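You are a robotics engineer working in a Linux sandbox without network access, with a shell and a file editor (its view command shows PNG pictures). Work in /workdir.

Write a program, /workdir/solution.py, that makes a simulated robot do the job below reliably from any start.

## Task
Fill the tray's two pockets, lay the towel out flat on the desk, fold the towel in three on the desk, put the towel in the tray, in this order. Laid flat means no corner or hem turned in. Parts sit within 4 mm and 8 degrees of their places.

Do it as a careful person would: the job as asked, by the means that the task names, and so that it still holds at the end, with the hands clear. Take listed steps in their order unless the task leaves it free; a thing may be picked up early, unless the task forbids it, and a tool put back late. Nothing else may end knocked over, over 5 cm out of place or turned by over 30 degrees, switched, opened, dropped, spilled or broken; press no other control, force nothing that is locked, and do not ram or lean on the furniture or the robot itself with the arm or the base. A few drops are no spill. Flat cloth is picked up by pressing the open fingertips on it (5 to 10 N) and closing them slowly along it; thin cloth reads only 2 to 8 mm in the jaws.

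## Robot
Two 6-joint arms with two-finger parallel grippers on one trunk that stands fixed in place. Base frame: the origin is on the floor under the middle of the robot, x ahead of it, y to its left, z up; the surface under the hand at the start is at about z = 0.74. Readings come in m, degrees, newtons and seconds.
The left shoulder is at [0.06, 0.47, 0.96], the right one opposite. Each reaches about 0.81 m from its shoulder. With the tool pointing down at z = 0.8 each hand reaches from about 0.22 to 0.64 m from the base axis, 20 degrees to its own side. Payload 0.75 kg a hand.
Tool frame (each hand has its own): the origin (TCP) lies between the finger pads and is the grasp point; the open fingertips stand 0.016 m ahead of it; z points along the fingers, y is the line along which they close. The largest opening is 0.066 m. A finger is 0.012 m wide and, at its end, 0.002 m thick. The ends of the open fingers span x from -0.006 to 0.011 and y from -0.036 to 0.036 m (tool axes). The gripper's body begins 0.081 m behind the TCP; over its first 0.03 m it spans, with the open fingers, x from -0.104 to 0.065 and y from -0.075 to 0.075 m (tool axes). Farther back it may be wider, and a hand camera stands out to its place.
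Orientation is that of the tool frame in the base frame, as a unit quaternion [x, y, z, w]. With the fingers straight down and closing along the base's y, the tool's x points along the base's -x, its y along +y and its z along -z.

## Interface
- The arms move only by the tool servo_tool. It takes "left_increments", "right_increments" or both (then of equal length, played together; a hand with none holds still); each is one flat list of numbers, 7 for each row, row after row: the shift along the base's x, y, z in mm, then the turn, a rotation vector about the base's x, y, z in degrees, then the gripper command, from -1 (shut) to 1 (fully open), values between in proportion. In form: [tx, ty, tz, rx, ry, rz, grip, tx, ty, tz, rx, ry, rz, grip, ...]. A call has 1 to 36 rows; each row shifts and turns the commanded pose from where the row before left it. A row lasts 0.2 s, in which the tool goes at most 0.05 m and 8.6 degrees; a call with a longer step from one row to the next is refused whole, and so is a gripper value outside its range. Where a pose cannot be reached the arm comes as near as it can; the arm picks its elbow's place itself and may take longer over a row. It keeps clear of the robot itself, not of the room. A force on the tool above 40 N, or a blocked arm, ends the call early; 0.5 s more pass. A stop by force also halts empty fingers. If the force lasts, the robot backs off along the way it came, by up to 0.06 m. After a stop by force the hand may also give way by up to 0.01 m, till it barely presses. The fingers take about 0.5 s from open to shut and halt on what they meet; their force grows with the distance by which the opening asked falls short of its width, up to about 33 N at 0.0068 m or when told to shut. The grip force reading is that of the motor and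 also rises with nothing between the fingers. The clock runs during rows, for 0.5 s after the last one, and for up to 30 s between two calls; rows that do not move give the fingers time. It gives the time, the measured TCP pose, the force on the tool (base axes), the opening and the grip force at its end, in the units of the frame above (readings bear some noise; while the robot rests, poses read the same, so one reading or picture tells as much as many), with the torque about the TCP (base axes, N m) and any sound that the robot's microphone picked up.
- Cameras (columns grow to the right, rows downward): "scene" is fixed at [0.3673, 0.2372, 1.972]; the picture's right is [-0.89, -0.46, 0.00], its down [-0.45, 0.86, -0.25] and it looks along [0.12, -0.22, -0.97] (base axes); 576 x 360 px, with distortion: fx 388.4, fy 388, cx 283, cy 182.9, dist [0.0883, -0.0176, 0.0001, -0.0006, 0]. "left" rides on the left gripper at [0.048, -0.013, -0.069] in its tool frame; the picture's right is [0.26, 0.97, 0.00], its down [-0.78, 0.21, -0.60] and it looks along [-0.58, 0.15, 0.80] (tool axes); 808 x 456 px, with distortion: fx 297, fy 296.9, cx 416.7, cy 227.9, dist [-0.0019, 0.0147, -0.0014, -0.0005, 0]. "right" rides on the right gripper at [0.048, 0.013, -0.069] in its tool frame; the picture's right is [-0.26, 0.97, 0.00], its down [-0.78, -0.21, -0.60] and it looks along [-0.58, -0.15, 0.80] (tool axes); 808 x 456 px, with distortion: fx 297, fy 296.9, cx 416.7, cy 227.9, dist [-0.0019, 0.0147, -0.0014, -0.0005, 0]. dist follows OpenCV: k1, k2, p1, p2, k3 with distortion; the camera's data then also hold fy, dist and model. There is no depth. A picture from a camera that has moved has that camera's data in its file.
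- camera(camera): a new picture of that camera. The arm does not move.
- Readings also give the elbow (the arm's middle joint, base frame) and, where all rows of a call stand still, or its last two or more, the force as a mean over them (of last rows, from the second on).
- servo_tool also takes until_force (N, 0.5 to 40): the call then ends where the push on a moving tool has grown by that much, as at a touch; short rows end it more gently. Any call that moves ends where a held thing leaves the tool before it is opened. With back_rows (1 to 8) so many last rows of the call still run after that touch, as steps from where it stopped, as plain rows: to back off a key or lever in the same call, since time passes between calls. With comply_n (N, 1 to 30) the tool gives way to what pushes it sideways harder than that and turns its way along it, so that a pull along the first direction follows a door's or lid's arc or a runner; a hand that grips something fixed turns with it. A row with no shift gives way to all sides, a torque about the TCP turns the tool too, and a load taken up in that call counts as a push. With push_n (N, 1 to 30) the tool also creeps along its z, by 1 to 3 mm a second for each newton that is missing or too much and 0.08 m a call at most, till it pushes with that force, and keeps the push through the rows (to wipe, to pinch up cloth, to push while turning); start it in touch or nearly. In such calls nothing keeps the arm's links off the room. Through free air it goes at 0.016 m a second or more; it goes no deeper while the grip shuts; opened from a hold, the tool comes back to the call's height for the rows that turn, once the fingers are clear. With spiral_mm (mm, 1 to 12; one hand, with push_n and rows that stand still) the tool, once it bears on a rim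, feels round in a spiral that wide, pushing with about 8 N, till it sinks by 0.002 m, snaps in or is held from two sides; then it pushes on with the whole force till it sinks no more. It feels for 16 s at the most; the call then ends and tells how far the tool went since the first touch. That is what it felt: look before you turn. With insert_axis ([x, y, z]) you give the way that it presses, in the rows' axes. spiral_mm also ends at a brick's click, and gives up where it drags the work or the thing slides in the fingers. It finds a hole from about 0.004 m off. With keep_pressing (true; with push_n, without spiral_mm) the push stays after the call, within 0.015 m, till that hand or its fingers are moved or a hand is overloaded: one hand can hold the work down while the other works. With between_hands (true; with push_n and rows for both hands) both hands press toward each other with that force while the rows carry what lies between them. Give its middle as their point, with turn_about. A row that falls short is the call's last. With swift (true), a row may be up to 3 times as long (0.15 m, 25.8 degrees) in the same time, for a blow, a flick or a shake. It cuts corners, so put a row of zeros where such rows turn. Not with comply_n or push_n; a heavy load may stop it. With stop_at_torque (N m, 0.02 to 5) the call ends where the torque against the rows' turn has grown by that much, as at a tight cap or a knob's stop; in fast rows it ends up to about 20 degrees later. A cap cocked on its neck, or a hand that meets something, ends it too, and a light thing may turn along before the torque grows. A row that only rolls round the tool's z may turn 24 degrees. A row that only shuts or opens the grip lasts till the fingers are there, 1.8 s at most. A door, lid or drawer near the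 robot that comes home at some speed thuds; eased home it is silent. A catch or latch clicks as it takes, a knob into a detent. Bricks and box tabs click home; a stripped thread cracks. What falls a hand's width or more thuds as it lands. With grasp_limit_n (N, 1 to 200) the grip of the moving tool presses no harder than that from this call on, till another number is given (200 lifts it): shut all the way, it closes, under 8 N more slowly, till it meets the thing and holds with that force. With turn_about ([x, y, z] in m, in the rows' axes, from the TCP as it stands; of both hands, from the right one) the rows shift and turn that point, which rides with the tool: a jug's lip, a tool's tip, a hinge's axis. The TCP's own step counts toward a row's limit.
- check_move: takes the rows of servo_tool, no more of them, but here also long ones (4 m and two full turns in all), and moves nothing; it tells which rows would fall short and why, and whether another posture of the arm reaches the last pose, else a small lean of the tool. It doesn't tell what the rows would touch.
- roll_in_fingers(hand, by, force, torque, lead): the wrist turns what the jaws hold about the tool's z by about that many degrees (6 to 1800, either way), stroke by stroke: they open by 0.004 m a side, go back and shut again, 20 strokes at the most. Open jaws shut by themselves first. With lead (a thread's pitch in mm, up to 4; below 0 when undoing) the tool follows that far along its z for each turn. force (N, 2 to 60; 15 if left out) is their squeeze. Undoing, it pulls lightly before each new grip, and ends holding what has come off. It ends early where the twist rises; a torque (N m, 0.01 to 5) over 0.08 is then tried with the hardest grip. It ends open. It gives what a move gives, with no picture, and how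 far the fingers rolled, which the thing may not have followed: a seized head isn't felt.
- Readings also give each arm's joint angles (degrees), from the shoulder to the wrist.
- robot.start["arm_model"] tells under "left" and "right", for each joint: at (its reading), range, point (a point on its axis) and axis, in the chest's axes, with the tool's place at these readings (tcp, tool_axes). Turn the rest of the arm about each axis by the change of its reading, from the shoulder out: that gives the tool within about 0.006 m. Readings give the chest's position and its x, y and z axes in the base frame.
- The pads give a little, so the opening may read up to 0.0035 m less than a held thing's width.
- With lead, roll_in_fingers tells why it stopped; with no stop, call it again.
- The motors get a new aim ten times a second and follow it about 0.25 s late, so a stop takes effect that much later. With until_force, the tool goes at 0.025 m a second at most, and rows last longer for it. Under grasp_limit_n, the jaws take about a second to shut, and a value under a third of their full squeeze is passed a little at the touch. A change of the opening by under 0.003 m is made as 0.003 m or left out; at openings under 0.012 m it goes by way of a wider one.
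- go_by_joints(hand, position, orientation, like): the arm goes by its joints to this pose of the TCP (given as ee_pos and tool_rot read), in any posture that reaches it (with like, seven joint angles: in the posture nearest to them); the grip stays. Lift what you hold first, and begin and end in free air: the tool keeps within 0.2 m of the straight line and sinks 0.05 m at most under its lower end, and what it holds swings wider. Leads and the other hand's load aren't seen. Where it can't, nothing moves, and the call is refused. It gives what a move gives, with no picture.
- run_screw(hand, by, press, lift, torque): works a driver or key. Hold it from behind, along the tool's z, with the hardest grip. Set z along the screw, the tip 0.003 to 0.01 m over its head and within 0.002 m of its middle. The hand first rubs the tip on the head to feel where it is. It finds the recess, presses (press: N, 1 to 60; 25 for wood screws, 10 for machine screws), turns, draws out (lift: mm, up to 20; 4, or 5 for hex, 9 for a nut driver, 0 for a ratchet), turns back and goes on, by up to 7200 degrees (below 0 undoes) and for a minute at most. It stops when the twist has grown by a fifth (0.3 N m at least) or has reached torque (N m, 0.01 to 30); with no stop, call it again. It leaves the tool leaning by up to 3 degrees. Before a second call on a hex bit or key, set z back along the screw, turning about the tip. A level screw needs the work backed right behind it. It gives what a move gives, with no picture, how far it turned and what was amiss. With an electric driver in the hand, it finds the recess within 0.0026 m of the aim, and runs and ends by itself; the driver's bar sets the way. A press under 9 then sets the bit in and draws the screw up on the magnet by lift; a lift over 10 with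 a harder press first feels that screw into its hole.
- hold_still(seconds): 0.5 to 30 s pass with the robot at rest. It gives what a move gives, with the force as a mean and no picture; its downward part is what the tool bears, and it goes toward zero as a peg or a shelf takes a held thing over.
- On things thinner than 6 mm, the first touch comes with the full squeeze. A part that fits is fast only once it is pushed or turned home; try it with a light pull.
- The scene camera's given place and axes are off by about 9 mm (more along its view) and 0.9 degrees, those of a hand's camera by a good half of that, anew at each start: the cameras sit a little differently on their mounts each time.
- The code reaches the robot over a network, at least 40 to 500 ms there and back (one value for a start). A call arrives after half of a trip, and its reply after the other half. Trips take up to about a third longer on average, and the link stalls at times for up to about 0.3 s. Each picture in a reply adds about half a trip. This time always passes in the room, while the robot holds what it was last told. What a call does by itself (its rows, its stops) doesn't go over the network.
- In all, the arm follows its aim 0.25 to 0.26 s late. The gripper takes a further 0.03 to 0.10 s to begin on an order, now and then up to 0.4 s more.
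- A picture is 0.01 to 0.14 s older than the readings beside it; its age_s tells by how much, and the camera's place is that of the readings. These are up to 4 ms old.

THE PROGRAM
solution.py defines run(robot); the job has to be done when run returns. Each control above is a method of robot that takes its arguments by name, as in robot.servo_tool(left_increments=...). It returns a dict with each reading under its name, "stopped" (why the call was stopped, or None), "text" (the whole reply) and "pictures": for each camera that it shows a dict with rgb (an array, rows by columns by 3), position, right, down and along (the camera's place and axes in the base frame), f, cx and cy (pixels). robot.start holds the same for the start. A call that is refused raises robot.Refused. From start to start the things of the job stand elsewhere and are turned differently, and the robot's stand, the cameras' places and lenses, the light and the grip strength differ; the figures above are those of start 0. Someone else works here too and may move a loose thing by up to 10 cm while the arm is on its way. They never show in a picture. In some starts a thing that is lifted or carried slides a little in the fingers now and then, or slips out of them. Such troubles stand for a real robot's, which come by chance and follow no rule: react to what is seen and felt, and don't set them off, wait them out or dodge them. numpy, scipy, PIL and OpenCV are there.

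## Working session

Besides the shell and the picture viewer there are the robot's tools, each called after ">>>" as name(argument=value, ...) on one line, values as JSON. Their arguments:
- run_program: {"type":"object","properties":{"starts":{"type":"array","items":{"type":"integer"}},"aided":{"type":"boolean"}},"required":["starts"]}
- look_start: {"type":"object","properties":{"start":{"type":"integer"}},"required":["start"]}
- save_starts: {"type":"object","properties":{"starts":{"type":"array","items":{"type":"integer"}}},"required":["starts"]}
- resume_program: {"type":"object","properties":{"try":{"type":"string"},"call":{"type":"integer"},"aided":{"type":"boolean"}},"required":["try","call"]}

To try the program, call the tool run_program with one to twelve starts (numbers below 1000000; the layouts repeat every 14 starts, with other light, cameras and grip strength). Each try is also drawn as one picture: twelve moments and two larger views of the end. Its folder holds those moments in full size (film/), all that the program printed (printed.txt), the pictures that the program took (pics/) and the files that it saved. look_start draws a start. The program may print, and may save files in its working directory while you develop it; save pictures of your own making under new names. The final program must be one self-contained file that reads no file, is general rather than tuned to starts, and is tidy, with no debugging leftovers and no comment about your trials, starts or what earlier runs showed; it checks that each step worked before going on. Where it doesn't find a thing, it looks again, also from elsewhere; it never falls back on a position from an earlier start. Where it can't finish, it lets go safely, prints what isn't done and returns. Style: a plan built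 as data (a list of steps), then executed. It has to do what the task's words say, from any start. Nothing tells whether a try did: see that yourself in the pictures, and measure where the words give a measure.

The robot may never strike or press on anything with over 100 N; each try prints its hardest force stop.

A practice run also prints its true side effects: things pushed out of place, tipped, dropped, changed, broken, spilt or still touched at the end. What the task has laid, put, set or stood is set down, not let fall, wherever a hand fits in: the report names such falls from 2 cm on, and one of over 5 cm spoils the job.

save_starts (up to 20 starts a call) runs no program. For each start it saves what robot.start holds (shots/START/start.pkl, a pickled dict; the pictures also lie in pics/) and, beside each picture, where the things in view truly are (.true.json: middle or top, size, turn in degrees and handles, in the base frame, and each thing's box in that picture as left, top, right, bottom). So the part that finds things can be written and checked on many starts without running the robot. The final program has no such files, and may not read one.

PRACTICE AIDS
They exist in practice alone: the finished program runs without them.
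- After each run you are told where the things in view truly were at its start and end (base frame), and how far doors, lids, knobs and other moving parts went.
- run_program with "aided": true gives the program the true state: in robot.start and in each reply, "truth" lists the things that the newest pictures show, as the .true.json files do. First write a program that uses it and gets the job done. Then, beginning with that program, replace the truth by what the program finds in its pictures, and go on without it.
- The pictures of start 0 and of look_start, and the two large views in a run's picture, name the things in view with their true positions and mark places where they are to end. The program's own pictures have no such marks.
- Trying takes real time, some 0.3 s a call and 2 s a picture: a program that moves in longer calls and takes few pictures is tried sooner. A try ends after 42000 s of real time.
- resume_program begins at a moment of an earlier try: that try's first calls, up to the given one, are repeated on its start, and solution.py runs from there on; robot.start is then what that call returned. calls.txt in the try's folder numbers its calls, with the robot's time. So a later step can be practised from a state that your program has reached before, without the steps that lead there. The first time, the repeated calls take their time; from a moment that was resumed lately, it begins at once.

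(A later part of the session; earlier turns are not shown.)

```bash
cd /workdir; cat dev/src/g_towel.py; cat dev/src/z_plan.py
```

```text
# ---------------------------------------------------------------- pinching cloth

FINGERTIP = vec(0.005, 0, 0.0155)
FACING = {hand: -90 * SIDE[hand] for hand in HANDS}
PRESSED_Z, HELD_LOW_Z = DESK_Z - 0.003, DESK_Z + 0.029
TIP_DEPTH, HEM_DEPTH, HEM_MARGIN, HEM_LEAN = 0.025, 0.035, 0.019, 12
LEAST_CLOTH = 0.0025


@dataclass
class Pinch:
    """The open jaws press down in a pose and shut while the hand slides, so that one finger can stay in place."""
    pose: np.ndarray
    opening: float
    slide: np.ndarray


def pinch_at(hand, point, yaws, z=PRESSED_Z, least=0, opening=OPEN, slide=(0.0, 0.0), roll=0.0):
    """The pinch that shuts on a point, with the yaw that is best by its given cost and its lean; None if out of reach."""
    bearing = bearing_of(hand, point)
    choices = [(cost + lean + 0.2 * abs(wrap(yaw - bearing)), bearing + wrap(yaw - bearing), lean)
               for yaw, cost in yaws for lean in range(least, 29, 2) if abs(wrap(yaw - bearing)) < 125]
    for _, yaw, lean in sorted(choices):
        pose = leaning((*(point - slide), z), yaw, lean, roll * np.sign(np.dot(slide, toward(yaw + 90))))
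        pose[:3] -= axes_of(pose) @ FINGERTIP
        if within_reach(hand, moved(pose, z=0.005), opening) and within_reach(hand, moved(pose, *slide, 0.04), 0):
            return Pinch(pose, opening, vec(*slide))
    return None


def tip_pinch(hand, corner):
    """Gathers a tip from both sides."""
    yaws = [(heading(corner.inward) + half + off, 0.5 * abs(off)) for half in (0, 180) for off in range(-40, 41, 5)]
    return pinch_at(hand, corner.point + TIP_DEPTH * corner.inward, yaws)


def hem_pinch(hand, corner, partner):
    """Gathers the hem that runs from a corner to its partner: the inner finger stays, the outer one sweeps it in."""
    along = corner.side_toward(partner)
    inward = across(along) * np.sign(across(along) @ corner.inward)
    return pinch_at(hand, corner.point + HEM_MARGIN * along + HEM_DEPTH * inward, [(heading(along), 0)],
                    least=HEM_LEAN, opening=0.05, slide=0.024 * inward, roll=5)


def end_pinches(outline, end):
    """The pinches of both hands at the two corners of an end, if that is about as wide as the towel."""
    corners = outline.box()[end]
    if not 0.23 < norm(corners['left'].point - corners['right'].point) < TOWEL_WIDTH + 0.02:
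        return dict.fromkeys(HANDS)
    return {hand: hem_pinch(hand, corners[hand], corners[OTHER[hand]].point) for hand in HANDS}


def overview(rig, z=DESK_Z + CLOTH / 2):
    """Looks down on the towel from both sides, and again from elsewhere until its whole rim has been seen."""
    places = [rig.towel.centre] if rig.towel.found else []
    places += [vec(0.45, 0.0), vec(0.5, 0.3), vec(0.3, 0.0), vec(0.45, -0.3)]
    views = []
    for number in range(len(places)):
        x, y = np.clip(places[number], (0.3, -0.3), (0.45, 0.3))
        rig.travel({hand: reaching(hand, vec(x, SIDE[hand] * max(SIDE[hand] * y + 0.2, 0.08), 1.05), FACING[hand], 8, FACING[hand])
                    for hand in HANDS}, OPEN)
        views = [rig.look(name) for name in (*HANDS, 'scene')]
        rig.towel = Outline(rig.model, views, z)
        if rig.towel.found and rig.towel.guesswork < 0.012:
            break
    if not rig.towel.found:
        raise Trouble('the towel is not to be seen')
    return rig.towel


def release(rig, sweeps):
    """Opens the jaws a little and sweeps the gathered cloth out flat, each hand in its own direction."""
    ways = {}
    for hand, direction in sweeps.items():
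        pose = rig.arms[hand].pose
        ways[hand] = [Leg(jaw=0.03, rows=2), Leg(moved(pose, *(0.03 * direction), 0.003), rows=3),
                      Leg(moved(pose, *(0.04 * direction), 0.06), rows=2)]
    rig.go(ways)


def grasp(rig, choose, look, outline=None):
    """Takes the cloth by the pinches that choose finds on an outline, once a close look has borne them out."""
    for _ in range(4):
        outline = outline or look(rig)
        first = choose(outline) if outline.found else {None: None}
        if None in first.values():
            raise Trouble('the towel offers no hold where one is needed')
        rig.travel({hand: moved(pinch.pose, *(-0.035 * toward(pinch.pose[3])), 0.085) for hand, pinch in first.items()}, OPEN)
        closer = Outline(rig.model, outline.views + [rig.look(hand) for hand in first], outline.z)
        pinches, outline = choose(closer) if closer.found else {None: None}, None
        if None in pinches.values() or any(norm(pinches[hand].pose[:2] - first[hand].pose[:2]) > 0.03 for hand in first):
            continue
        rig.go({hand: [Leg(moved(pinch.pose, z=0.045), pinch.opening), Leg(moved(pinch.pose, z=0.016), rows=2),
                       Leg(pinch.pose, rows=3), Leg()] for hand, pinch in pinches.items()}, touching=True)
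        if shut_on_cloth(rig, pinches):
            rig.towel = closer
            return pinches
    raise Trouble('the fingers get no hold of the towel')


def shut_on_cloth(rig, pinches):
    """Shuts the pressed jaws slowly and lifts them a little; unless all hold a fold, puts it down again."""
    shut = {hand: moved(rig.arms[hand].pose, *pinch.slide) for hand, pinch in pinches.items()}
    try:
        rig.go({hand: [Leg(pose, 0.0, rows=7), Leg(rows=2), Leg(moved(pose, z=0.045), rows=3)] for hand, pose in shut.items()})
        if all(rig.arms[hand].width > LEAST_CLOTH for hand in pinches):
            return True
    except Halt:
        pass
    rig.go({hand: Leg(moved(pose, z=0.016), rows=2) for hand, pose in shut.items()})
    release(rig, {hand: -unit(pinch.slide) for hand, pinch in pinches.items()})
    return False


def draw(rig, points, yaws=None, least=15, step=0.045, rest=0):
    """Draws held cloth along one line of points for each hand, then rests for some rows."""
    ways = {hand: [] for hand in points}
    starts = {hand: rig.arms[hand].pose for hand in points}
    for goals in zip(*points.values()):
        goals = {hand: reaching(hand, goal, (yaws or {}).get(hand), least) for hand, goal in zip(points, goals)}
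        count = int(np.ceil(max(norm(goals[hand][:3] - starts[hand][:3]) for hand in points) / step + 1e-6))
        for hand, goal in goals.items():
            for pose in np.linspace(starts[hand], goal, count + 1)[1:]:
                ways[hand].append(pose if wrist_span(hand, pose) < WRIST_REACH else reaching(hand, pose[:3], pose[3], norm(pose[4:])))
        starts = goals
    rig.go({hand: way + [Leg(rows=rest)] * bool(rest) for hand, way in ways.items()}, step=step + 0.001)


def abreast(way, span):
    """The lines of both hands for a way of the point between them."""
    return {hand: [vec(x, y + SIDE[hand] * span / 2, z) for x, y, z in way] for hand in HANDS}


def span_of(rig):
    return norm(rig.arms['left'].tool[0] - rig.arms['right'].tool[0])


def stretch(rig, most):
    """Parts the hands until the cloth between them is taut, and eases it a little; returns their distance."""
    gain = max(most - span_of(rig), 0.002) / 2
    if rig.feel({hand: moved(rig.arms[hand].pose, y=SIDE[hand] * gain) for hand in HANDS}, 9):
        rig.go({hand: moved(rig.arms[hand].pose, y=-SIDE[hand] * 0.006) for hand in HANDS})
    return span_of(rig)


# ---------------------------------------------------------------- opening the towel

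TRAILS = {'left': (vec(0.30, -0.11, 1.27), vec(0.62, 0.40, 0.80)), 'right': (vec(0.30, 0.11, 1.27), vec(0.65, -0.16, 0.80))}
DIAGONAL = np.hypot(TOWEL_LENGTH, TOWEL_WIDTH)


def hanging_x(rig):
    """How near to the robot the towel can hang and still be over the desk."""
    return max(rig.model.desk[0] + 0.04, 0.26)


def trail(rig, hand, share):
    """Hangs the towel from one hand and lands it on a slant, so that its lowest corner trails behind."""
    top, end = TRAILS[hand]
    start = rig.arms[hand].pose[:3]
    lifted = vec(*(0.7 * start[:2] + 0.3 * top[:2]), max(start[2], 1.12))
    draw(rig, {hand: [lifted, vec(*(0.3 * start[:2] + 0.7 * top[:2]), 1.32), top + vec(0, 0, 0.04)]}, least=0, rest=5)
    draw(rig, {hand: [top + 0.1 * (end - top), top + share * (end - top)]}, least=0)


def lay_aside(rig, hand):
    rig.park([OTHER[hand]])
    trail(rig, hand, 1.0)
    drop(rig, [hand])


def drop(rig, hands):
    """Lets go of cloth that is held just above the desk."""
    rig.go({hand: [Leg(jaw=0.045, rows=2), moved(rig.arms[hand].pose, *(-0.002 * rig.arms[hand].pose[4:]), 0.07)] for hand in hands})


def haul(rig, outline):
    """Takes the towel just anywhere and trails it, which opens it and brings a corner within reach."""
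    depth = ndimage.distance_transform_edt(outline.mask) * MAP.cell
    core = MAP.xy[depth >= min(0.04, depth.max())]
    hand = 'left' if outline.centre[1] > -0.05 else 'right'
    point = core[np.argmin(norm(core - SHOULDER[hand][:2]))]
    if rig.model.over_tray(outline.centre):
        point = outline.centre
    pinch = pinch_at(hand, point, [(bearing_of(hand, point), 0)], DESK_Z + 0.004)
    if pinch is None:
        raise Trouble('the towel is out of reach')
    rig.park([OTHER[hand]])
    rig.travel({hand: moved(pinch.pose, z=0.06)}, OPEN)
    if rig.feel({hand: pinch.pose}, 10):
        rig.go({hand: moved(rig.arms[hand].pose, z=-0.005)}, touching=True)
    if not shut_on_cloth(rig, {hand: pinch}):
        raise Trouble('the fingers get no hold of the towel')
    lay_aside(rig, hand)


def take_corner(rig):
    """The left hand takes the tip that stands out farthest, if need be after hauling the towel nearer."""
    def choose(outline):
        return {'left': tip_pinch('left', outline.corner(norm(outline.rim - outline.centre)))}

    for _ in range(3):
        outline = overview(rig)
        is_stack = outline.is_oblong((0.1, 0.33), (0.1, 0.3), 0.015)
        if choose(outline)['left'] is not None and not is_stack:
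            grasp(rig, choose, overview, outline)
            return
        haul(rig, outline)
    raise Trouble('no corner of the towel comes within reach')


def peek(hand, point):
    """A way to look at one spot with a free hand while the other holds the towel."""
    def look(rig):
        bearing = bearing_of(hand, point)
        rig.travel({hand: reaching(hand, vec(*(point - 0.06 * toward(bearing)), 0.98), bearing, -8)}, OPEN)
        return Outline(rig.model, [rig.look(hand), rig.look('scene')])
    return look


def take_tail(rig):
    """The right hand takes the corner that trails farthest behind the left one."""
    top, end = TRAILS['left']
    behind = unit((top - end)[:2])
    rig.park(['right'])
    trail(rig, 'left', 0.66)
    grasp(rig, lambda outline: {'right': tip_pinch('right', outline.corner(outline.rim @ behind))},
          peek('right', top[:2] - 0.1 * behind))


def take_neighbour(rig):
    """Lays the stretched diagonal down; one hand then changes to the corner next to the other's, across the width."""
    rig.searches['neighbour'] += 1
    keeper = HANDS[rig.searches['neighbour'] % 3 == 0]
    taker, side, x = OTHER[keeper], SIDE[keeper], hanging_x(rig) + 0.02
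    y, span = -0.055 * side, min(span_of(rig), 0.4)
    draw(rig, {hand: [rig.arms[hand].pose[:3] + vec(0, 0, 0.18 if hand == 'right' else 0.06), *line]
               for hand, line in abreast([(x, y, 1.04)], span).items()}, least=5)
    span = stretch(rig, DIAGONAL - 2 * TIP_DEPTH + 0.005)
    if span < 0.37:
        raise Trouble('the hands do not hold opposite corners')
    draw(rig, abreast([(x + 0.08, y, 0.985), (x + 0.18, 0.5 * y, 0.91), (x + 0.27, 0.0, 0.82)], span), least=5)
    rig.go({keeper: reaching(keeper, rig.arms[keeper].pose[:3], None, 25, FACING[keeper])})
    drop(rig, [taker])
    held = rig.arms[keeper].pose[:2]

    def choose(outline):
        corner = outline.corner(outline.rim @ toward(155 * side))
        fits = 0.15 < norm(corner.point - held) < 0.3 and 55 < corner.angle < 130
        return {taker: hem_pinch(taker, corner, held) if fits else None}

    grasp(rig, choose, peek(taker, vec(x + 0.1, 0.05 * side)))


def lay_away(rig, span):
    """Lays the hanging towel down from near to far, so that its free corners come to lie near the robot."""
    x = hanging_x(rig) - 0.01
    draw(rig, abreast([(x + 0.07, 0, 1.13), (x + 0.2, 0, 1.02), (x + 0.34, 0, 0.87), (0.66, 0, 0.79)], span), FACING)
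    drop(rig, HANDS)


def spread(rig):
    """Hangs the towel by the two corners and lays it out."""
    x, span = hanging_x(rig) - 0.01, TOWEL_WIDTH - 0.06
    lines = abreast([(0.38, 0, 1.2), (x, 0, 1.18)], span)
    draw(rig, {hand: [rig.arms[hand].pose[:3] + vec(0, 0, 0.15), *line] for hand, line in lines.items()}, FACING)
    lay_away(rig, stretch(rig, TOWEL_WIDTH - 0.035))


def hem_span(rig):
    return span_of(rig) - 0.002


def flatten(rig):
    """Takes the near corners and lays the towel down afresh, until it lies flat and square before the robot."""
    near_x = max(rig.model.desk[0] + 0.025, 0.27)
    for turn_number in range(5):
        outline = overview(rig)
        corners = outline.box()[NEAR]
        left, right = corners['left'].point, corners['right'].point
        middle = (left + right) / 2
        if outline.is_flat and -0.015 < middle[0] - near_x < 0.06 and abs(middle[1]) < 0.04 and abs(left[0] - right[0]) < 0.03:
            return
        if outline.area < 0.65 * TOWEL_LENGTH * TOWEL_WIDTH or turn_number == 4:
            break
        grasp(rig, lambda seen: end_pinches(seen, NEAR), overview, outline)
        span, x = hem_span(rig), near_x + HEM_DEPTH
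        if all(corner.is_clean for corner in corners.values()) and norm(left - right) > TOWEL_WIDTH - 0.012 and turn_number != 2:
            draw(rig, abreast([(middle[0] + 0.03, 0, 0.95), (0.55, 0, 1.18), (x + 0.385, 0, 1.16)], span), FACING, rest=4)
            draw(rig, abreast([(x + 0.325, 0, 1.12), (x + 0.21, 0, 1.0), (x + 0.065, 0, 0.84), (x, 0, HELD_LOW_Z)], span), FACING)
            release(rig, dict.fromkeys(HANDS, vec(-1, 0)))
        else:
            draw(rig, abreast([(middle[0] + 0.03, 0, 0.95), (0.4, 0, 1.2), (hanging_x(rig) - 0.01, 0, 1.18)], span), FACING, rest=4)
            lay_away(rig, span)
    raise Trouble('the towel does not lie flat')


# ---------------------------------------------------------------- folding the towel

HALF_FOLDED = 0.292
FOLDED = HALF_FOLDED / 2 + 0.004


def fold_over(rig, landings, direction, reach, layers, angles):
    """Swings the held hem along an arc of a given reach, and lays its corners on their landings."""
    lines = {}
    for hand, landing in landings.items():
        end = landing - HEM_DEPTH * direction + HEM_MARGIN * unit(landings[OTHER[hand]] - landing)
        lines[hand] = [vec(*(end - reach * (1 + toward(angle)[0]) * direction),
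                           HELD_LOW_Z + layers * CLOTH * angle / 180 + 0.8 * reach * toward(angle)[1]) for angle in angles]
    draw(rig, lines, FACING, step=0.03)
    release(rig, dict.fromkeys(HANDS, direction))


def fold_near_third(rig):
    """Lifts the near end, pulls the far end within reach, and lays the near third over the middle."""
    grasp(rig, lambda outline: end_pinches(outline, NEAR), overview, rig.towel)
    span, aim = hem_span(rig), max(rig.model.desk[0] + HALF_FOLDED + 0.025, 0.555)
    draw(rig, abreast([(0.285, 0, 0.85), (aim - 0.31, 0, 0.93)], span), FACING, step=0.03, rest=2)
    pulled = Outline(rig.model, [rig.look('scene')])
    far = pulled.rim[(pulled.rim[:, 0] > 0.45) & (np.abs(pulled.rim[:, 1]) < 0.1)]
    far_x = np.median(far[:, 0]) if len(far) else 0.0
    if abs(far_x - aim) > 0.04:
        far_x = aim
    flap = TOWEL_LENGTH - HALF_FOLDED
    landings = {hand: vec(far_x - HALF_FOLDED + flap, SIDE[hand] * (span / 2 + HEM_MARGIN)) for hand in HANDS}
    fold_over(rig, landings, vec(1, 0), flap - HEM_DEPTH + 0.005, 1, (80, 110, 140, 165, 180))
    if not overview(rig).is_oblong(HALF_FOLDED + vec(-0.018, 0.022), TOWEL_WIDTH + vec(-0.015, 0.02), 0.016):
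        raise Trouble('the first fold is askew')


def fold_far_third(rig):
    """Lays the far third over the other two."""
    grasp(rig, lambda outline: end_pinches(outline, FAR), overview, rig.towel)
    box = rig.towel.box()
    length = np.mean([box[NEAR][hand].point - box[FAR][hand].point for hand in HANDS], 0)
    direction = unit(length)
    landings = {hand: box[FAR][hand].point + ((box[NEAR][hand].point - box[FAR][hand].point) @ direction - 0.006) * direction
                for hand in HANDS}
    fold_over(rig, landings, direction, norm(length) / 2 - HEM_DEPTH - 0.003, 2, (35, 60, 90, 120, 150, 180))
    if not overview(rig, DESK_Z + 2 * CLOTH).is_oblong(FOLDED + vec(-0.025, 0.02), TOWEL_WIDTH + vec(-0.015, 0.025), 0.018):
        raise Trouble('the second fold is askew')


STOW = dict(roll=12, depth=0.04, turn=-90, far=0.18, near=-0.07)


def stow(rig):
    """Takes the folded towel by its right end and lays it into the tray from far to near."""
    def choose(outline):
        box = outline.box()
        left, right = ((box[NEAR][hand].point + box[FAR][hand].point) / 2 for hand in HANDS)
        inward = unit(left - right)
        return {'right': pinch_at('right', right + STOW['depth'] * inward, [(heading(inward) - 90, 0)], DESK_Z + 0.004,
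                                  slide=STOW.get('slide', 0.024) * inward, roll=STOW['roll'])}

    def look(rig):
        return overview(rig, DESK_Z + 2 * CLOTH)

    rig.park(['left'])
    pinch = grasp(rig, choose, look, rig.towel)['right']
    model, start, inward = rig.model, rig.arms['right'].pose, unit(pinch.slide)
    yaw = model.tray[2] + STOW['turn']

    def over_bay(x, z):
        return vec(*model.from_tray((x, 0)), z)

    draw(rig, {'right': [start[:3] + vec(*(0.06 * inward), 0.12), start[:3] + vec(*(0.08 * inward), 0.3)]}, {'right': start[3]}, 0)
    far, near = STOW['far'], STOW['near']
    rig.go({'right': [reaching('right', over_bay(far, 1.09), yaw, 0, model.tray[2]), Leg(rows=5)]}, step=0.03)
    rig.go({'right': [reaching('right', over_bay(x, z), yaw, lean, model.tray[2]) for x, z, lean in
                      ((far, 1.02, 0), (far - 0.04, 0.985, 0), (far - 0.15, 0.885, 0), (near + 0.03, 0.81, -10),
                       (near, HELD_LOW_Z + 0.015, -12))]}, step=0.025)
    release(rig, {'right': -0.7 * toward(model.tray[2])})
    check_stowed(rig)


def check_stowed(rig):
    model = rig.model
    rig.travel({'right': leaning((*model.from_tray((0.0, 0.09)), 1.03), model.tray[2] - 90, -5)}, OPEN)
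    outline = rig.towel = Outline(model, [rig.look('right'), rig.look('scene')], TRAY_FLOOR_Z + 2 * CLOTH)
    if not outline.found:
        raise Trouble('the towel is not in the tray')


# ---------------------------------------------------------------- the plan

@dataclass
class Step:
    """A piece of the job. Its action raises Trouble unless it worked; the plan then goes back by so many steps."""
    aim: str
    action: callable
    arguments: tuple = ()
    back: int = 0
    tries: int = 6


PLAN = [
    Step('find desk and tray', survey, tries=3),
    Step('bring the jar to the right hand', bring, (JAR,)),
    Step('set the jar into its pocket', insert, (JAR,), back=1),
    Step('bring the soap to the right hand', bring, (SOAP,)),
    Step('set the soap into its pocket', insert, (SOAP,), back=1),
    Step('take a corner of the towel', take_corner),
    Step('take the opposite corner', take_tail, back=1),
    Step('take a neighbouring corner', take_neighbour, back=2),
    Step('spread the towel', spread, back=3),
    Step('lay the towel flat', flatten, back=4),
    Step('fold the near third over', fold_near_third, back=1),
    Step('fold the far third over', fold_far_third, back=2),
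    Step('lay the towel into the tray', stow, back=3),
]


def free_hands(rig):
    """Sets down whatever the hands hold, opens them and lifts them clear."""
    shut = [hand for hand, arm in rig.arms.items() if arm.jaw == 0]
    hand = max(shut, key=lambda hand: rig.arms[hand].width, default=None)
    try:
        if hand and rig.arms[hand].width > 0.02:
            pose = rig.arms[hand].pose
            level = RIM_Z if rig.model.over_tray(pose, 0.02) else DESK_Z
            rig.go({hand: moved(pose, z=min(level + 0.04 - pose[2], 0))}, step=0.008, touching=True)
        elif hand and rig.arms[hand].width > 0.001:
            rig.go({OTHER[hand]: Leg(jaw=OPEN)})
            lay_aside(rig, hand)
    except Halt:
        pass
    for hand, arm in rig.arms.items():
        try:
            rig.go({hand: [Leg(jaw=OPEN), moved(arm.pose, z=max(TRAVEL_Z - arm.pose[2], 0))]}, step=0.02)
        except Halt:
            pass


def run(robot):
    rig = Rig(robot)
    number, failures = 0, [0] * len(PLAN)
    while number < len(PLAN):
        step = PLAN[number]
        try:
            step.action(rig, *step.arguments)
            number += 1
        except Trouble as trouble:
            print(f'Could not {step.aim}: {trouble}.')
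            free_hands(rig)
            failures[number] += 1
            if failures[number] == step.tries:
                print('Not done:', '; '.join(step.aim for step in PLAN[number - step.back:]))
                return
            number -= step.back
    print('Done.')
```

```bash
cd /workdir; cat dev/src/a_geometry.py dev/src/d_rig.py dev/src/c_towel_sight.py
```

```text
"""Packs the gift tray: soap and jar into their pockets, then the towel, laid flat and folded in three.

Lengths are in metres and angles in degrees. A hand's pose is the six numbers
(x, y, z, yaw, lean_x, lean_y): the tool hangs straight down, is turned by yaw about the
vertical, and then leans so that its fingers point toward (lean_x, lean_y).
"""
from collections import Counter
from dataclasses import dataclass

import cv2
import numpy as np
from scipy import ndimage, optimize

HANDS = ('left', 'right')
SIDE = {'left': 1.0, 'right': -1.0}
OTHER = {'left': 'right', 'right': 'left'}
DESK_Z, DESK_HALF = 0.74, (0.2975, 0.495)
PLATFORM_END, PLATFORM_Z = 0.17, 0.83


class Trouble(Exception):
    """A step did not come out as it should."""


# ---------------------------------------------------------------- geometry

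def vec(*values):
    return np.array(values, float)


def norm(v):
    return np.linalg.norm(v, axis=-1)


def unit(v):
    v = np.asarray(v, float)
    return v / np.maximum(norm(v), 1e-9)[..., None]


def heading(v):
    return np.degrees(np.arctan2(v[1], v[0]))


def toward(angle):
    return vec(np.cos(np.radians(angle)), np.sin(np.radians(angle)))


def across(v):
    return vec(-v[1], v[0])


def wrap(angle, period=360.0):
    return (angle + period / 2) % period - period / 2


def turn(x, y, z):
    """The matrix of a rotation vector."""
    return cv2.Rodrigues(np.radians(vec(x, y, z)))[0]


def rotvec(matrix):
    return np.degrees(cv2.Rodrigues(matrix)[0].ravel())


def quaternion_axes(q):
    v, w = unit(q)[:3], unit(q)[3]
    return turn(*(unit(v) * 2 * np.degrees(np.arctan2(norm(v), w))))


STRAIGHT_DOWN = np.diag([-1.0, 1.0, -1.0])


def axes_of(pose):
    return turn(pose[5], -pose[4], 0) @ turn(0, 0, pose[3]) @ STRAIGHT_DOWN


def pose_of(hand, point, axes):
    fingers = axes[:, 2]
    lean = unit(fingers[:2]) * np.degrees(np.arctan2(norm(fingers[:2]), -fingers[2]))
    yaw = heading((turn(-lean[1], lean[0], 0) @ axes @ STRAIGHT_DOWN)[:, 0])
    bearing = bearing_of(hand, point)
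    return vec(*point, bearing + wrap(yaw - bearing), *lean)


# ---------------------------------------------------------------- arms

SHOULDER = {hand: vec(0.06, 0.47 * SIDE[hand], 0.96) for hand in HANDS}
UPPER_ARM = vec(0.0596, 0.0, 0.3)
FOREARM = 0.3
WRIST_TO_TCP = 0.1997
WRIST_REACH = 0.585


def bearing_of(hand, point):
    return heading(np.asarray(point)[:2] - SHOULDER[hand][:2])


def forward(hand, q):
    """The TCP and the tool's axes at six joint angles."""
    sense = -SIDE[hand]
    axes = turn(0, 0, sense * q[0]) @ turn(0, q[1], 0)
    point = SHOULDER[hand] + axes @ UPPER_ARM
    axes = axes @ turn(0, q[2], 0)
    point = point + FOREARM * axes[:, 2]
    axes = axes @ turn(0, 0, sense * q[3]) @ turn(0, q[4], 0) @ turn(0, 0, sense * q[5])
    return point + WRIST_TO_TCP * axes[:, 2], axes


def inverse(hand, point, axes):
    """The joint angles for a tool pose; beyond reach, those of the nearly straight arm."""
    wrist = point - WRIST_TO_TCP * axes[:, 2] - SHOULDER[hand]
    upper, offset = norm(UPPER_ARM), np.arctan2(UPPER_ARM[0], UPPER_ARM[2])
    span = min(norm(wrist), WRIST_REACH + 0.012)
    bend = np.arccos(max((span ** 2 - upper ** 2 - FOREARM ** 2) / (2 * upper * FOREARM), -1))
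    rise = (np.arctan2(norm(wrist[:2]), wrist[2])
            - np.arctan2(FOREARM * np.sin(bend), upper + FOREARM * np.cos(bend)))
    rest = (turn(0, 0, heading(wrist)) @ turn(0, np.degrees(rise + bend), 0)).T @ axes
    sense = -SIDE[hand]
    return np.degrees(vec(sense * np.arctan2(wrist[1], wrist[0]), rise - offset, bend + offset,
                          sense * np.arctan2(rest[1, 2], rest[0, 2]),
                          np.arccos(np.clip(rest[2, 2], -1, 1)),
                          sense * np.arctan2(rest[2, 1], -rest[2, 0])))


def wrist_span(hand, pose):
    return norm(pose[:3] - WRIST_TO_TCP * axes_of(pose)[:, 2] - SHOULDER[hand])


# ---------------------------------------------------------------- cameras

@dataclass
class Camera:
    """A pinhole camera with OpenCV's distortion; the columns of axes are right, down and along."""
    place: np.ndarray
    axes: np.ndarray
    focal: np.ndarray
    centre: np.ndarray
    dist: np.ndarray
    size: np.ndarray

    @staticmethod
    def of(picture):
        u, _, vt = np.linalg.svd(np.array([picture[k] for k in ('right', 'down', 'along')], float).T)
        return Camera(vec(*picture['position']), u @ vt, vec(picture['f'], picture.get('fy', picture['f'])),
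                      vec(picture['cx'], picture['cy']), vec(*picture.get('dist', [0] * 5)),
                      vec(*picture['rgb'].shape[1::-1]))

    def at(self, place, axes):
        return Camera(place, axes, self.focal, self.centre, self.dist, self.size)

    def project(self, points):
        """Pixels of points; what lies behind the camera lands far outside the picture."""
        local = (points - self.place) @ self.axes
        depth = np.maximum(local[..., 2], 1e-4)
        x, y = local[..., 0] / depth, local[..., 1] / depth
        k1, k2, p1, p2, k3 = self.dist
        r2 = np.minimum(x * x + y * y, 1.2 * np.sum((self.size / self.focal / 2) ** 2))
        gain = 1 + r2 * (k1 + r2 * (k2 + r2 * k3))
        slant = 2 * np.clip(p1 * y + p2 * x, -0.1, 0.1)
        return np.stack([x * (gain + slant) + p2 * r2, y * (gain + slant) + p1 * r2], -1) * self.focal + self.centre

    def shows(self, pixels, margin=2):
        return np.all((pixels >= margin) & (pixels <= self.size - 1 - margin), axis=-1)

    def ground(self, pixels, z):
        """Where the rays of pixels meet the level z."""
        matrix = np.array([[self.focal[0], 0, self.centre[0]], [0, self.focal[1], self.centre[1]], [0, 0, 1]])
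        flat = cv2.undistortPoints(np.asarray(pixels, float).reshape(-1, 1, 2), matrix, self.dist)[:, 0]
        rays = np.c_[flat, np.ones(len(flat))] @ self.axes.T
        return self.place + rays * ((z - self.place[2]) / np.minimum(rays[:, 2], -1e-3))[:, None]


def sample(image, pixels, outside=0.0):
    """An image's values at a two-dimensional array of pixels."""
    where = np.clip(pixels, -1e4, 1e4).astype(np.float32)
    return cv2.remap(image, where[..., 0], where[..., 1], cv2.INTER_LINEAR,
                     borderMode=cv2.BORDER_CONSTANT, borderValue=outside)


class Grid:
    """A map of the desk seen from above: rows run along x and columns along y."""

    def __init__(self, low, high, cell):
        self.low, self.cell = vec(*low), cell
        self.xs, self.ys = (np.arange(a, b, cell) for a, b in zip(low, high))
        self.xy = np.stack(np.meshgrid(self.xs, self.ys, indexing='ij'), -1)

    def points(self, z):
        return np.concatenate([self.xy, np.full(self.xy.shape[:2] + (1,), z)], -1)

    def index(self, xy):
        return (np.asarray(xy)[..., :2] - self.low) / self.cell

    def value(self, image, xy):
        where = np.moveaxis(np.atleast_2d(self.index(xy)), -1, 0)
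        return ndimage.map_coordinates(image.astype(np.float32), where, order=1)


# ---------------------------------------------------------------- moving

OPEN = 0.066
ROW_SHIFT, ROW_TURN, CALL_ROWS = 0.0495, 8.5, 36
JOINT_PLAY = vec(0.2, 0.45, 0.32, 0.06, 0.02, 0.17)
HAND_CORNERS = np.array([(x, y, -0.081) for x in (-0.104, 0.065) for y in (-0.04, 0.04)]
                        + [(0, -0.075, -0.081), (0, 0.075, -0.081), (0.068, 0, -0.06)])
PARKED = {hand: vec(0.26, 0.48 * SIDE[hand], 1.08, 0, -12, 0) for hand in HANDS}
TRAVEL_Z = 0.9


class Halt(Trouble):
    """The robot ended a move early."""


def leaning(point, yaw, lean=0.0, roll=0.0):
    """The pose whose fingers lean toward the side that the hand's camera looks to, and roll along the jaws."""
    return vec(*point, yaw, *(lean * toward(yaw) + roll * toward(yaw + 90)))


def reaching(hand, pose):
    """A pose with as much more lean away from the shoulder as the arm needs to get there."""
    bearing = bearing_of(hand, pose)
    for lean in range(100):
        leant = vec(*pose[:3], bearing + wrap(pose[3] - bearing), *(pose[4:] + lean * toward(bearing)))
        if wrist_span(hand, leant) < WRIST_REACH:
            break
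    return leant


def moved(pose, x=0.0, y=0.0, z=0.0):
    return pose + vec(x, y, z, 0, 0, 0)


def is_clear(hand, pose, jaw):
    """Whether the hand keeps off the desk and off the robot's own platform and shoulder."""
    axes = axes_of(pose)
    body = pose[:3] + HAND_CORNERS @ axes.T
    fingers = [np.linspace((tip, side * (jaw / 2 + 0.003), 0.016), (root, side * (jaw / 2 + 0.04), -0.075), 12)
               for tip, root in ((-0.006, -0.02), (0.011, 0.03)) for side in (-1, 1)]
    points = np.r_[body, pose[:3] + np.concatenate(fingers) @ axes.T]
    on_platform = (points[:, 0] < PLATFORM_END + 0.018) & (points[:, 2] < PLATFORM_Z + 0.008)
    on_shoulder = (norm(points[:, :2] - SHOULDER[hand][:2]) < 0.105) & (points[:, 2] < 0.94)
    return body[:, 2].min() > DESK_Z + 0.008 and not np.any(on_platform | on_shoulder)


def within_reach(hand, pose, jaw=OPEN):
    q = inverse(hand, pose[:3], axes_of(pose))
    return (wrist_span(hand, pose) < WRIST_REACH + 0.002 and q[1] < 70 and 15 < q[4] < 120 and np.all(np.abs(q) < 170)
            and is_clear(hand, pose, jaw))


def limited(v, length):
    return v * min(1.0, length / max(norm(v), 1e-9))


@dataclass
class Leg:
    """A straight piece of a hand's way, which takes at least so many rows; None keeps what was."""
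    pose: np.ndarray = None
    jaw: float = None
    rows: int = 1


class Arm:
    """Turns true poses into rows. Friction keeps each joint a fixed play behind its aim, so the rows lead by that."""

    def __init__(self, hand, model, reading):
        self.hand, self.model, self.jaw = hand, model, OPEN
        self.read(reading)
        self.resume()

    def read(self, reading):
        self.joints = inverse(self.hand, vec(*reading[self.hand + '_ee_pos']),
                              quaternion_axes(reading[self.hand + '_tool_rot']))
        self.width, self.force = reading[self.hand + '_gripper_width'], vec(*reading[self.hand + '_ft_force'])

    @property
    def tool(self):
        return self.model.tool(self.hand, self.joints)

    @property
    def measured(self):
        return pose_of(self.hand, *self.tool)

    def anchor(self):
        """Counts further rows from where the joints are, so that the next move makes up what the last one missed."""
        self.aim = self.joints
        self.command = forward(self.hand, self.joints + JOINT_PLAY * self.slack)

    def resume(self):
        """Goes on from where the hand has come to rest."""
        self.pose, self.slack = self.measured, np.zeros(6)
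        self.jaw = min(self.width, OPEN) if self.jaw else 0.0
        self.anchor()

    def row(self, pose, jaw):
        joints = self.model.joints(self.hand, pose)
        self.slack = np.clip(self.slack + (joints - self.aim) / 0.06, -1, 1)
        self.aim, self.pose, self.jaw = joints, pose, jaw
        point, axes = forward(self.hand, joints + JOINT_PLAY * self.slack)
        shift = limited(point - self.command[0], ROW_SHIFT)
        rotation = limited(rotvec(axes @ self.command[1].T), ROW_TURN)
        self.command = (self.command[0] + shift, turn(*rotation) @ self.command[1])
        return [float(value) for value in (*(1000 * shift), *rotation, np.clip(2 * jaw / OPEN - 1, -1, 1))]


class Rig:
    """The robot in true coordinates, with what has been seen of the loose things."""

    def __init__(self, robot):
        self.robot, self.model = robot, Model(robot.start)
        self.arms = {hand: Arm(hand, self.model, robot.start) for hand in HANDS}
        self.parts, self.searches, self.towel, self.let_go_at = {}, Counter(), None, None

    def look(self, name):
        picture = self.robot.camera(camera=name)['pictures'][name]
        if name in HANDS:
            return self.model.view(name, picture, self.arms[name].joints, self.arms[name].width)
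        return self.model.view(name, picture)

    def go(self, ways, step=0.045, touching=False):
        """Moves hands along their ways, leg by leg together; touching tells that they end pressed on something."""
        ways = {hand: [leg if isinstance(leg, Leg) else Leg(leg) for leg in (way if isinstance(way, list) else [way])]
                for hand, way in ways.items()}
        paths = {hand: [vec(*self.arms[hand].pose, self.arms[hand].jaw)] for hand in ways}
        for legs in zip(*ways.values()):
            goals = [vec(*(path[-1][:6] if leg.pose is None else leg.pose), path[-1][6] if leg.jaw is None else leg.jaw)
                     for leg, path in zip(legs, paths.values())]
            count = max(max(leg.rows, norm((goal - path[-1])[:3]) / step, norm((goal - path[-1])[3:6]) / 7.5)
                        for leg, goal, path in zip(legs, goals, paths.values()))
            for goal, path in zip(goals, paths.values()):
                path.extend(np.linspace(path[-1], goal, int(np.ceil(count - 1e-6)) + 1)[1:])
        for first in range(1, len(next(iter(paths.values()))), CALL_ROWS):
            self.play({hand: path[first:first + CALL_ROWS] for hand, path in paths.items()}, touching)

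    def play(self, paths, touching):
        rows = {hand + '_increments': sum((self.arms[hand].row(point[:6], point[6]) for point in path), [])
                for hand, path in paths.items()}
        try:
            reading = self.robot.servo_tool(**rows)
        except self.robot.Refused as refusal:
            reading = dict(self.robot.hold_still(seconds=0.5), stopped=str(refusal))
        for hand, arm in self.arms.items():
            arm.read(reading)
            if hand in paths and (reading['stopped'] or norm(arm.tool[0] - arm.pose[:3]) > 0.035):
                arm.resume()
            elif hand in paths and not touching:
                arm.anchor()
        if reading['stopped']:
            raise Halt(reading['stopped'])

    def bear(self, ways, step=0.045):
        """A move onto something, which may as well end early at the robot's force limit."""
        try:
            self.go(ways, step, touching=True)
        except Halt as halt:
            if 'force' not in str(halt):
                raise

    def settle(self, hand, pose, within=0.0008):
        """Repeats a small move until the hand has got there."""
        for _ in range(4):
            miss = self.arms[hand].measured - pose
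            if norm(miss[:3]) < within and norm(miss[3:]) < 900 * within:
                break
            self.go({hand: Leg(pose, rows=2)})

    def travel(self, goals, jaw=None):
        """Takes empty hands to poses by a way that is well above everything on the desk."""
        ways = {}
        for hand, goal in goals.items():
            start = self.arms[hand].pose
            height = TRAVEL_Z * (norm(goal[:2] - start[:2]) > 0.03 or abs(goal[3] - start[3]) > 30)
            ways[hand] = [moved(start, z=max(height - start[2], 0)), Leg(moved(goal, z=max(height - goal[2], 0)), jaw), goal]
        self.go(ways)

    def park(self, hands=HANDS):
        away = {hand: PARKED[hand] for hand in hands if norm(self.arms[hand].pose - PARKED[hand]) > 0.01}
        if away:
            self.travel(away, OPEN)


# ---------------------------------------------------------------- the survey

def covered(rig, view, *placings):
    """The pixels of a view in which loose things may hide edges of desk and tray."""
    mask = cv2.dilate((towel_evidence(view) > 0.5).astype(np.uint8), np.ones((9, 9), np.uint8))
    for part, placing in (*rig.parts.items(), *placings):
        corners = view.camera.project(placing.corners(part)).clip(-2000, 3000).astype(np.int32)
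        cv2.fillConvexPoly(mask, cv2.convexHull(corners), 1)
        cv2.polylines(mask, [cv2.convexHull(corners)], True, 1, 13)
    return mask


def locate_tray(rig):
    """Finds the tray afresh in the scene camera's picture, which it returns."""
    for turned in (0, 1):
        rig.travel({hand: PARKED[hand] + turned * vec(-0.04, 0.1 * SIDE[hand], 0, 25 * SIDE[hand], 0, 0)
                    for hand in HANDS}, OPEN)
        view = rig.look('scene')
        tray = rough_tray(view)
        if tray is not None:
            rig.model.assume('tray', tray)
            return view
    raise Trouble('the tray is not to be seen')


def survey(rig):
    """Finds desk and tray, and calibrates both arms and all cameras on their edges."""
    model = rig.model
    scene = locate_tray(rig)
    model.assume('desk', rough_desk(scene, model.over_tray(ROOM.xy, 0.02)))
    model.fit_room(scene, covered(rig, scene))
    x, y, _ = model.tray
    stations = [(leaning((0.30, 0.30, 1.05), -10, -15), leaning((0.36, -0.12, 1.0), 85, 12)),
                (PARKED['left'], leaning((x - 0.15, y, 1.02), 0, -10)),
                (leaning((0.38, 0.42, 0.95), -100), leaning((x - 0.02, y + 0.05, 0.95), -90)),
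                (leaning((0.45, 0.12, 0.97), -100, 10), leaning((x - 0.15, y + 0.03, 0.9), 0)),
                (leaning((0.33, 0.18, 0.95), 20), leaning((x - 0.13, y - 0.02, 0.88), 90))]
    fitted = dict.fromkeys(HANDS, 0)
    for number, poses in enumerate(stations):
        rig.go(dict(zip(HANDS, poses)))
        for hand in HANDS:
            view = rig.look(hand)
            if number < 3:
                model.fit_fingers(view)
            fitted[hand] += model.fit_room(view, covered(rig, view))
    if min(fitted.values()) < 3:
        raise Trouble('the edges of desk and tray do not fit the hands\' pictures')


# ---------------------------------------------------------------- seeing the towel

TOWEL_LENGTH, TOWEL_WIDTH, CLOTH = 0.415, 0.277, 0.006
MAP = Grid((0.13, -0.56), (0.9, 0.56), 0.002)
NEAR, FAR = -1, 1


@dataclass
class Corner:
    """A tip of the outline, the two sides that run from it, and how far it falls short of their crossing."""
    point: np.ndarray
    inward: np.ndarray
    sides: np.ndarray
    bluntness: float

    @property
    def angle(self):
        return abs(wrap(heading(self.sides[0]) - heading(self.sides[1])))

    @property
    def is_clean(self):
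        return abs(self.angle - 90) < 10 and self.bluntness < 0.008

    def side_toward(self, point):
        return self.sides[np.argmax(self.sides @ (point - self.point))]


class Outline:
    """The towel seen from above, from several views of which the nearest counts most."""

    def __init__(self, model, views, z=DESK_Z + CLOTH / 2):
        self.views, self.z = views, z
        points, votes = MAP.points(z), 0.0
        for view in views:
            vote = np.round(sample(towel_evidence(view) * (1 - view.hidden), view.camera.project(points)))
            weight = (view.camera.place[2] - z) / norm(points - view.camera.place) ** 3
            votes = votes + weight * np.where(vote < 0, -3, vote)
        votes[~model.on_desk(MAP.xy, -0.005)] = -1
        seen = ndimage.binary_opening(votes > 0, np.ones((2, 2)))
        unseen, nearest = ndimage.distance_transform_edt(~seen & (votes >= 0), return_indices=True)
        patches = ndimage.label(seen[tuple(nearest)])[0]
        self.mask = ndimage.binary_fill_holes(patches == 1 + np.argmax(np.bincount(patches[seen], minlength=2)[1:]))
        self.area = self.mask.sum() * MAP.cell ** 2
        self.rim = np.zeros((0, 2))
        if np.sum(seen & self.mask) > 250:
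            cells = max(cv2.findContours(self.mask.astype(np.uint8), cv2.RETR_EXTERNAL, cv2.CHAIN_APPROX_NONE)[0], key=len)
            loop = MAP.low + MAP.cell * ndimage.gaussian_filter1d(cells[:, 0, ::-1].astype(float), 1, axis=0, mode='wrap')
            length = np.r_[0, np.cumsum(norm(np.diff(loop, axis=0)))]
            self.rim = np.transpose([np.interp(np.arange(0, length[-1], MAP.cell), length, values) for values in loop.T])
            self.centre = MAP.xy[self.mask].mean(0)
            self.guesswork = MAP.cell * MAP.value(unseen, self.rim).max()

    @property
    def found(self):
        return len(self.rim) > 0

    def corner(self, merit):
        """The corner at that point of the rim which has the highest merit."""
        rim = np.roll(self.rim, -np.argmax(merit), axis=0)
        runs = np.array([rim.take(sense * np.arange(12, 44), axis=0, mode='wrap') for sense in (1, -1)])
        sides = unit(runs[:, 16:].mean(1) - runs[:, :16].mean(1))
        normals = sides[:, ::-1] * vec(-1, 1)
        crossing = np.linalg.lstsq(normals, np.sum(normals * runs.mean(1), 1), rcond=None)[0]
        return Corner(rim[0], unit(runs[:, :12].mean((0, 1)) - rim[0]), sides, norm(rim - crossing).min())

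    def box(self):
        """The four corners by end (NEAR or FAR) and hand."""
        ahead = toward(wrap(cv2.minAreaRect(self.rim.astype(np.float32))[2], 90))
        return {end: {hand: self.corner(self.rim @ (end * ahead + SIDE[hand] * across(ahead))) for hand in HANDS}
                for end in (NEAR, FAR)}

    def measures(self):
        """The lengths of both sides and of both ends, and how far the rim strays from the box's four lines."""
        box = self.box()
        loop = np.array([box[end][hand].point for end, hand in ((NEAR, 'left'), (FAR, 'left'), (FAR, 'right'), (NEAR, 'right'))])
        edges = np.roll(loop, -1, axis=0) - loop
        offsets = np.sum((self.rim[:, None] - loop) * unit(edges)[:, ::-1] * vec(-1, 1), -1)
        return norm(edges)[::2], norm(edges)[1::2], np.abs(offsets).min(1).max()

    def is_oblong(self, lengths, widths, strays):
        """Whether it is a straight-sided oblong with measures in the given ranges."""
        length, width, stray = self.measures()
        return stray < strays and all(low < value < high for values, (low, high) in ((length, lengths), (width, widths))
                                      for value in values)

    @property
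    def is_flat(self):
        return (self.is_oblong(TOWEL_LENGTH + vec(-0.013, 0.013), TOWEL_WIDTH + vec(-0.012, 0.012), 0.009)
                and all(corner.is_clean for end in self.box().values() for corner in end.values()))
```

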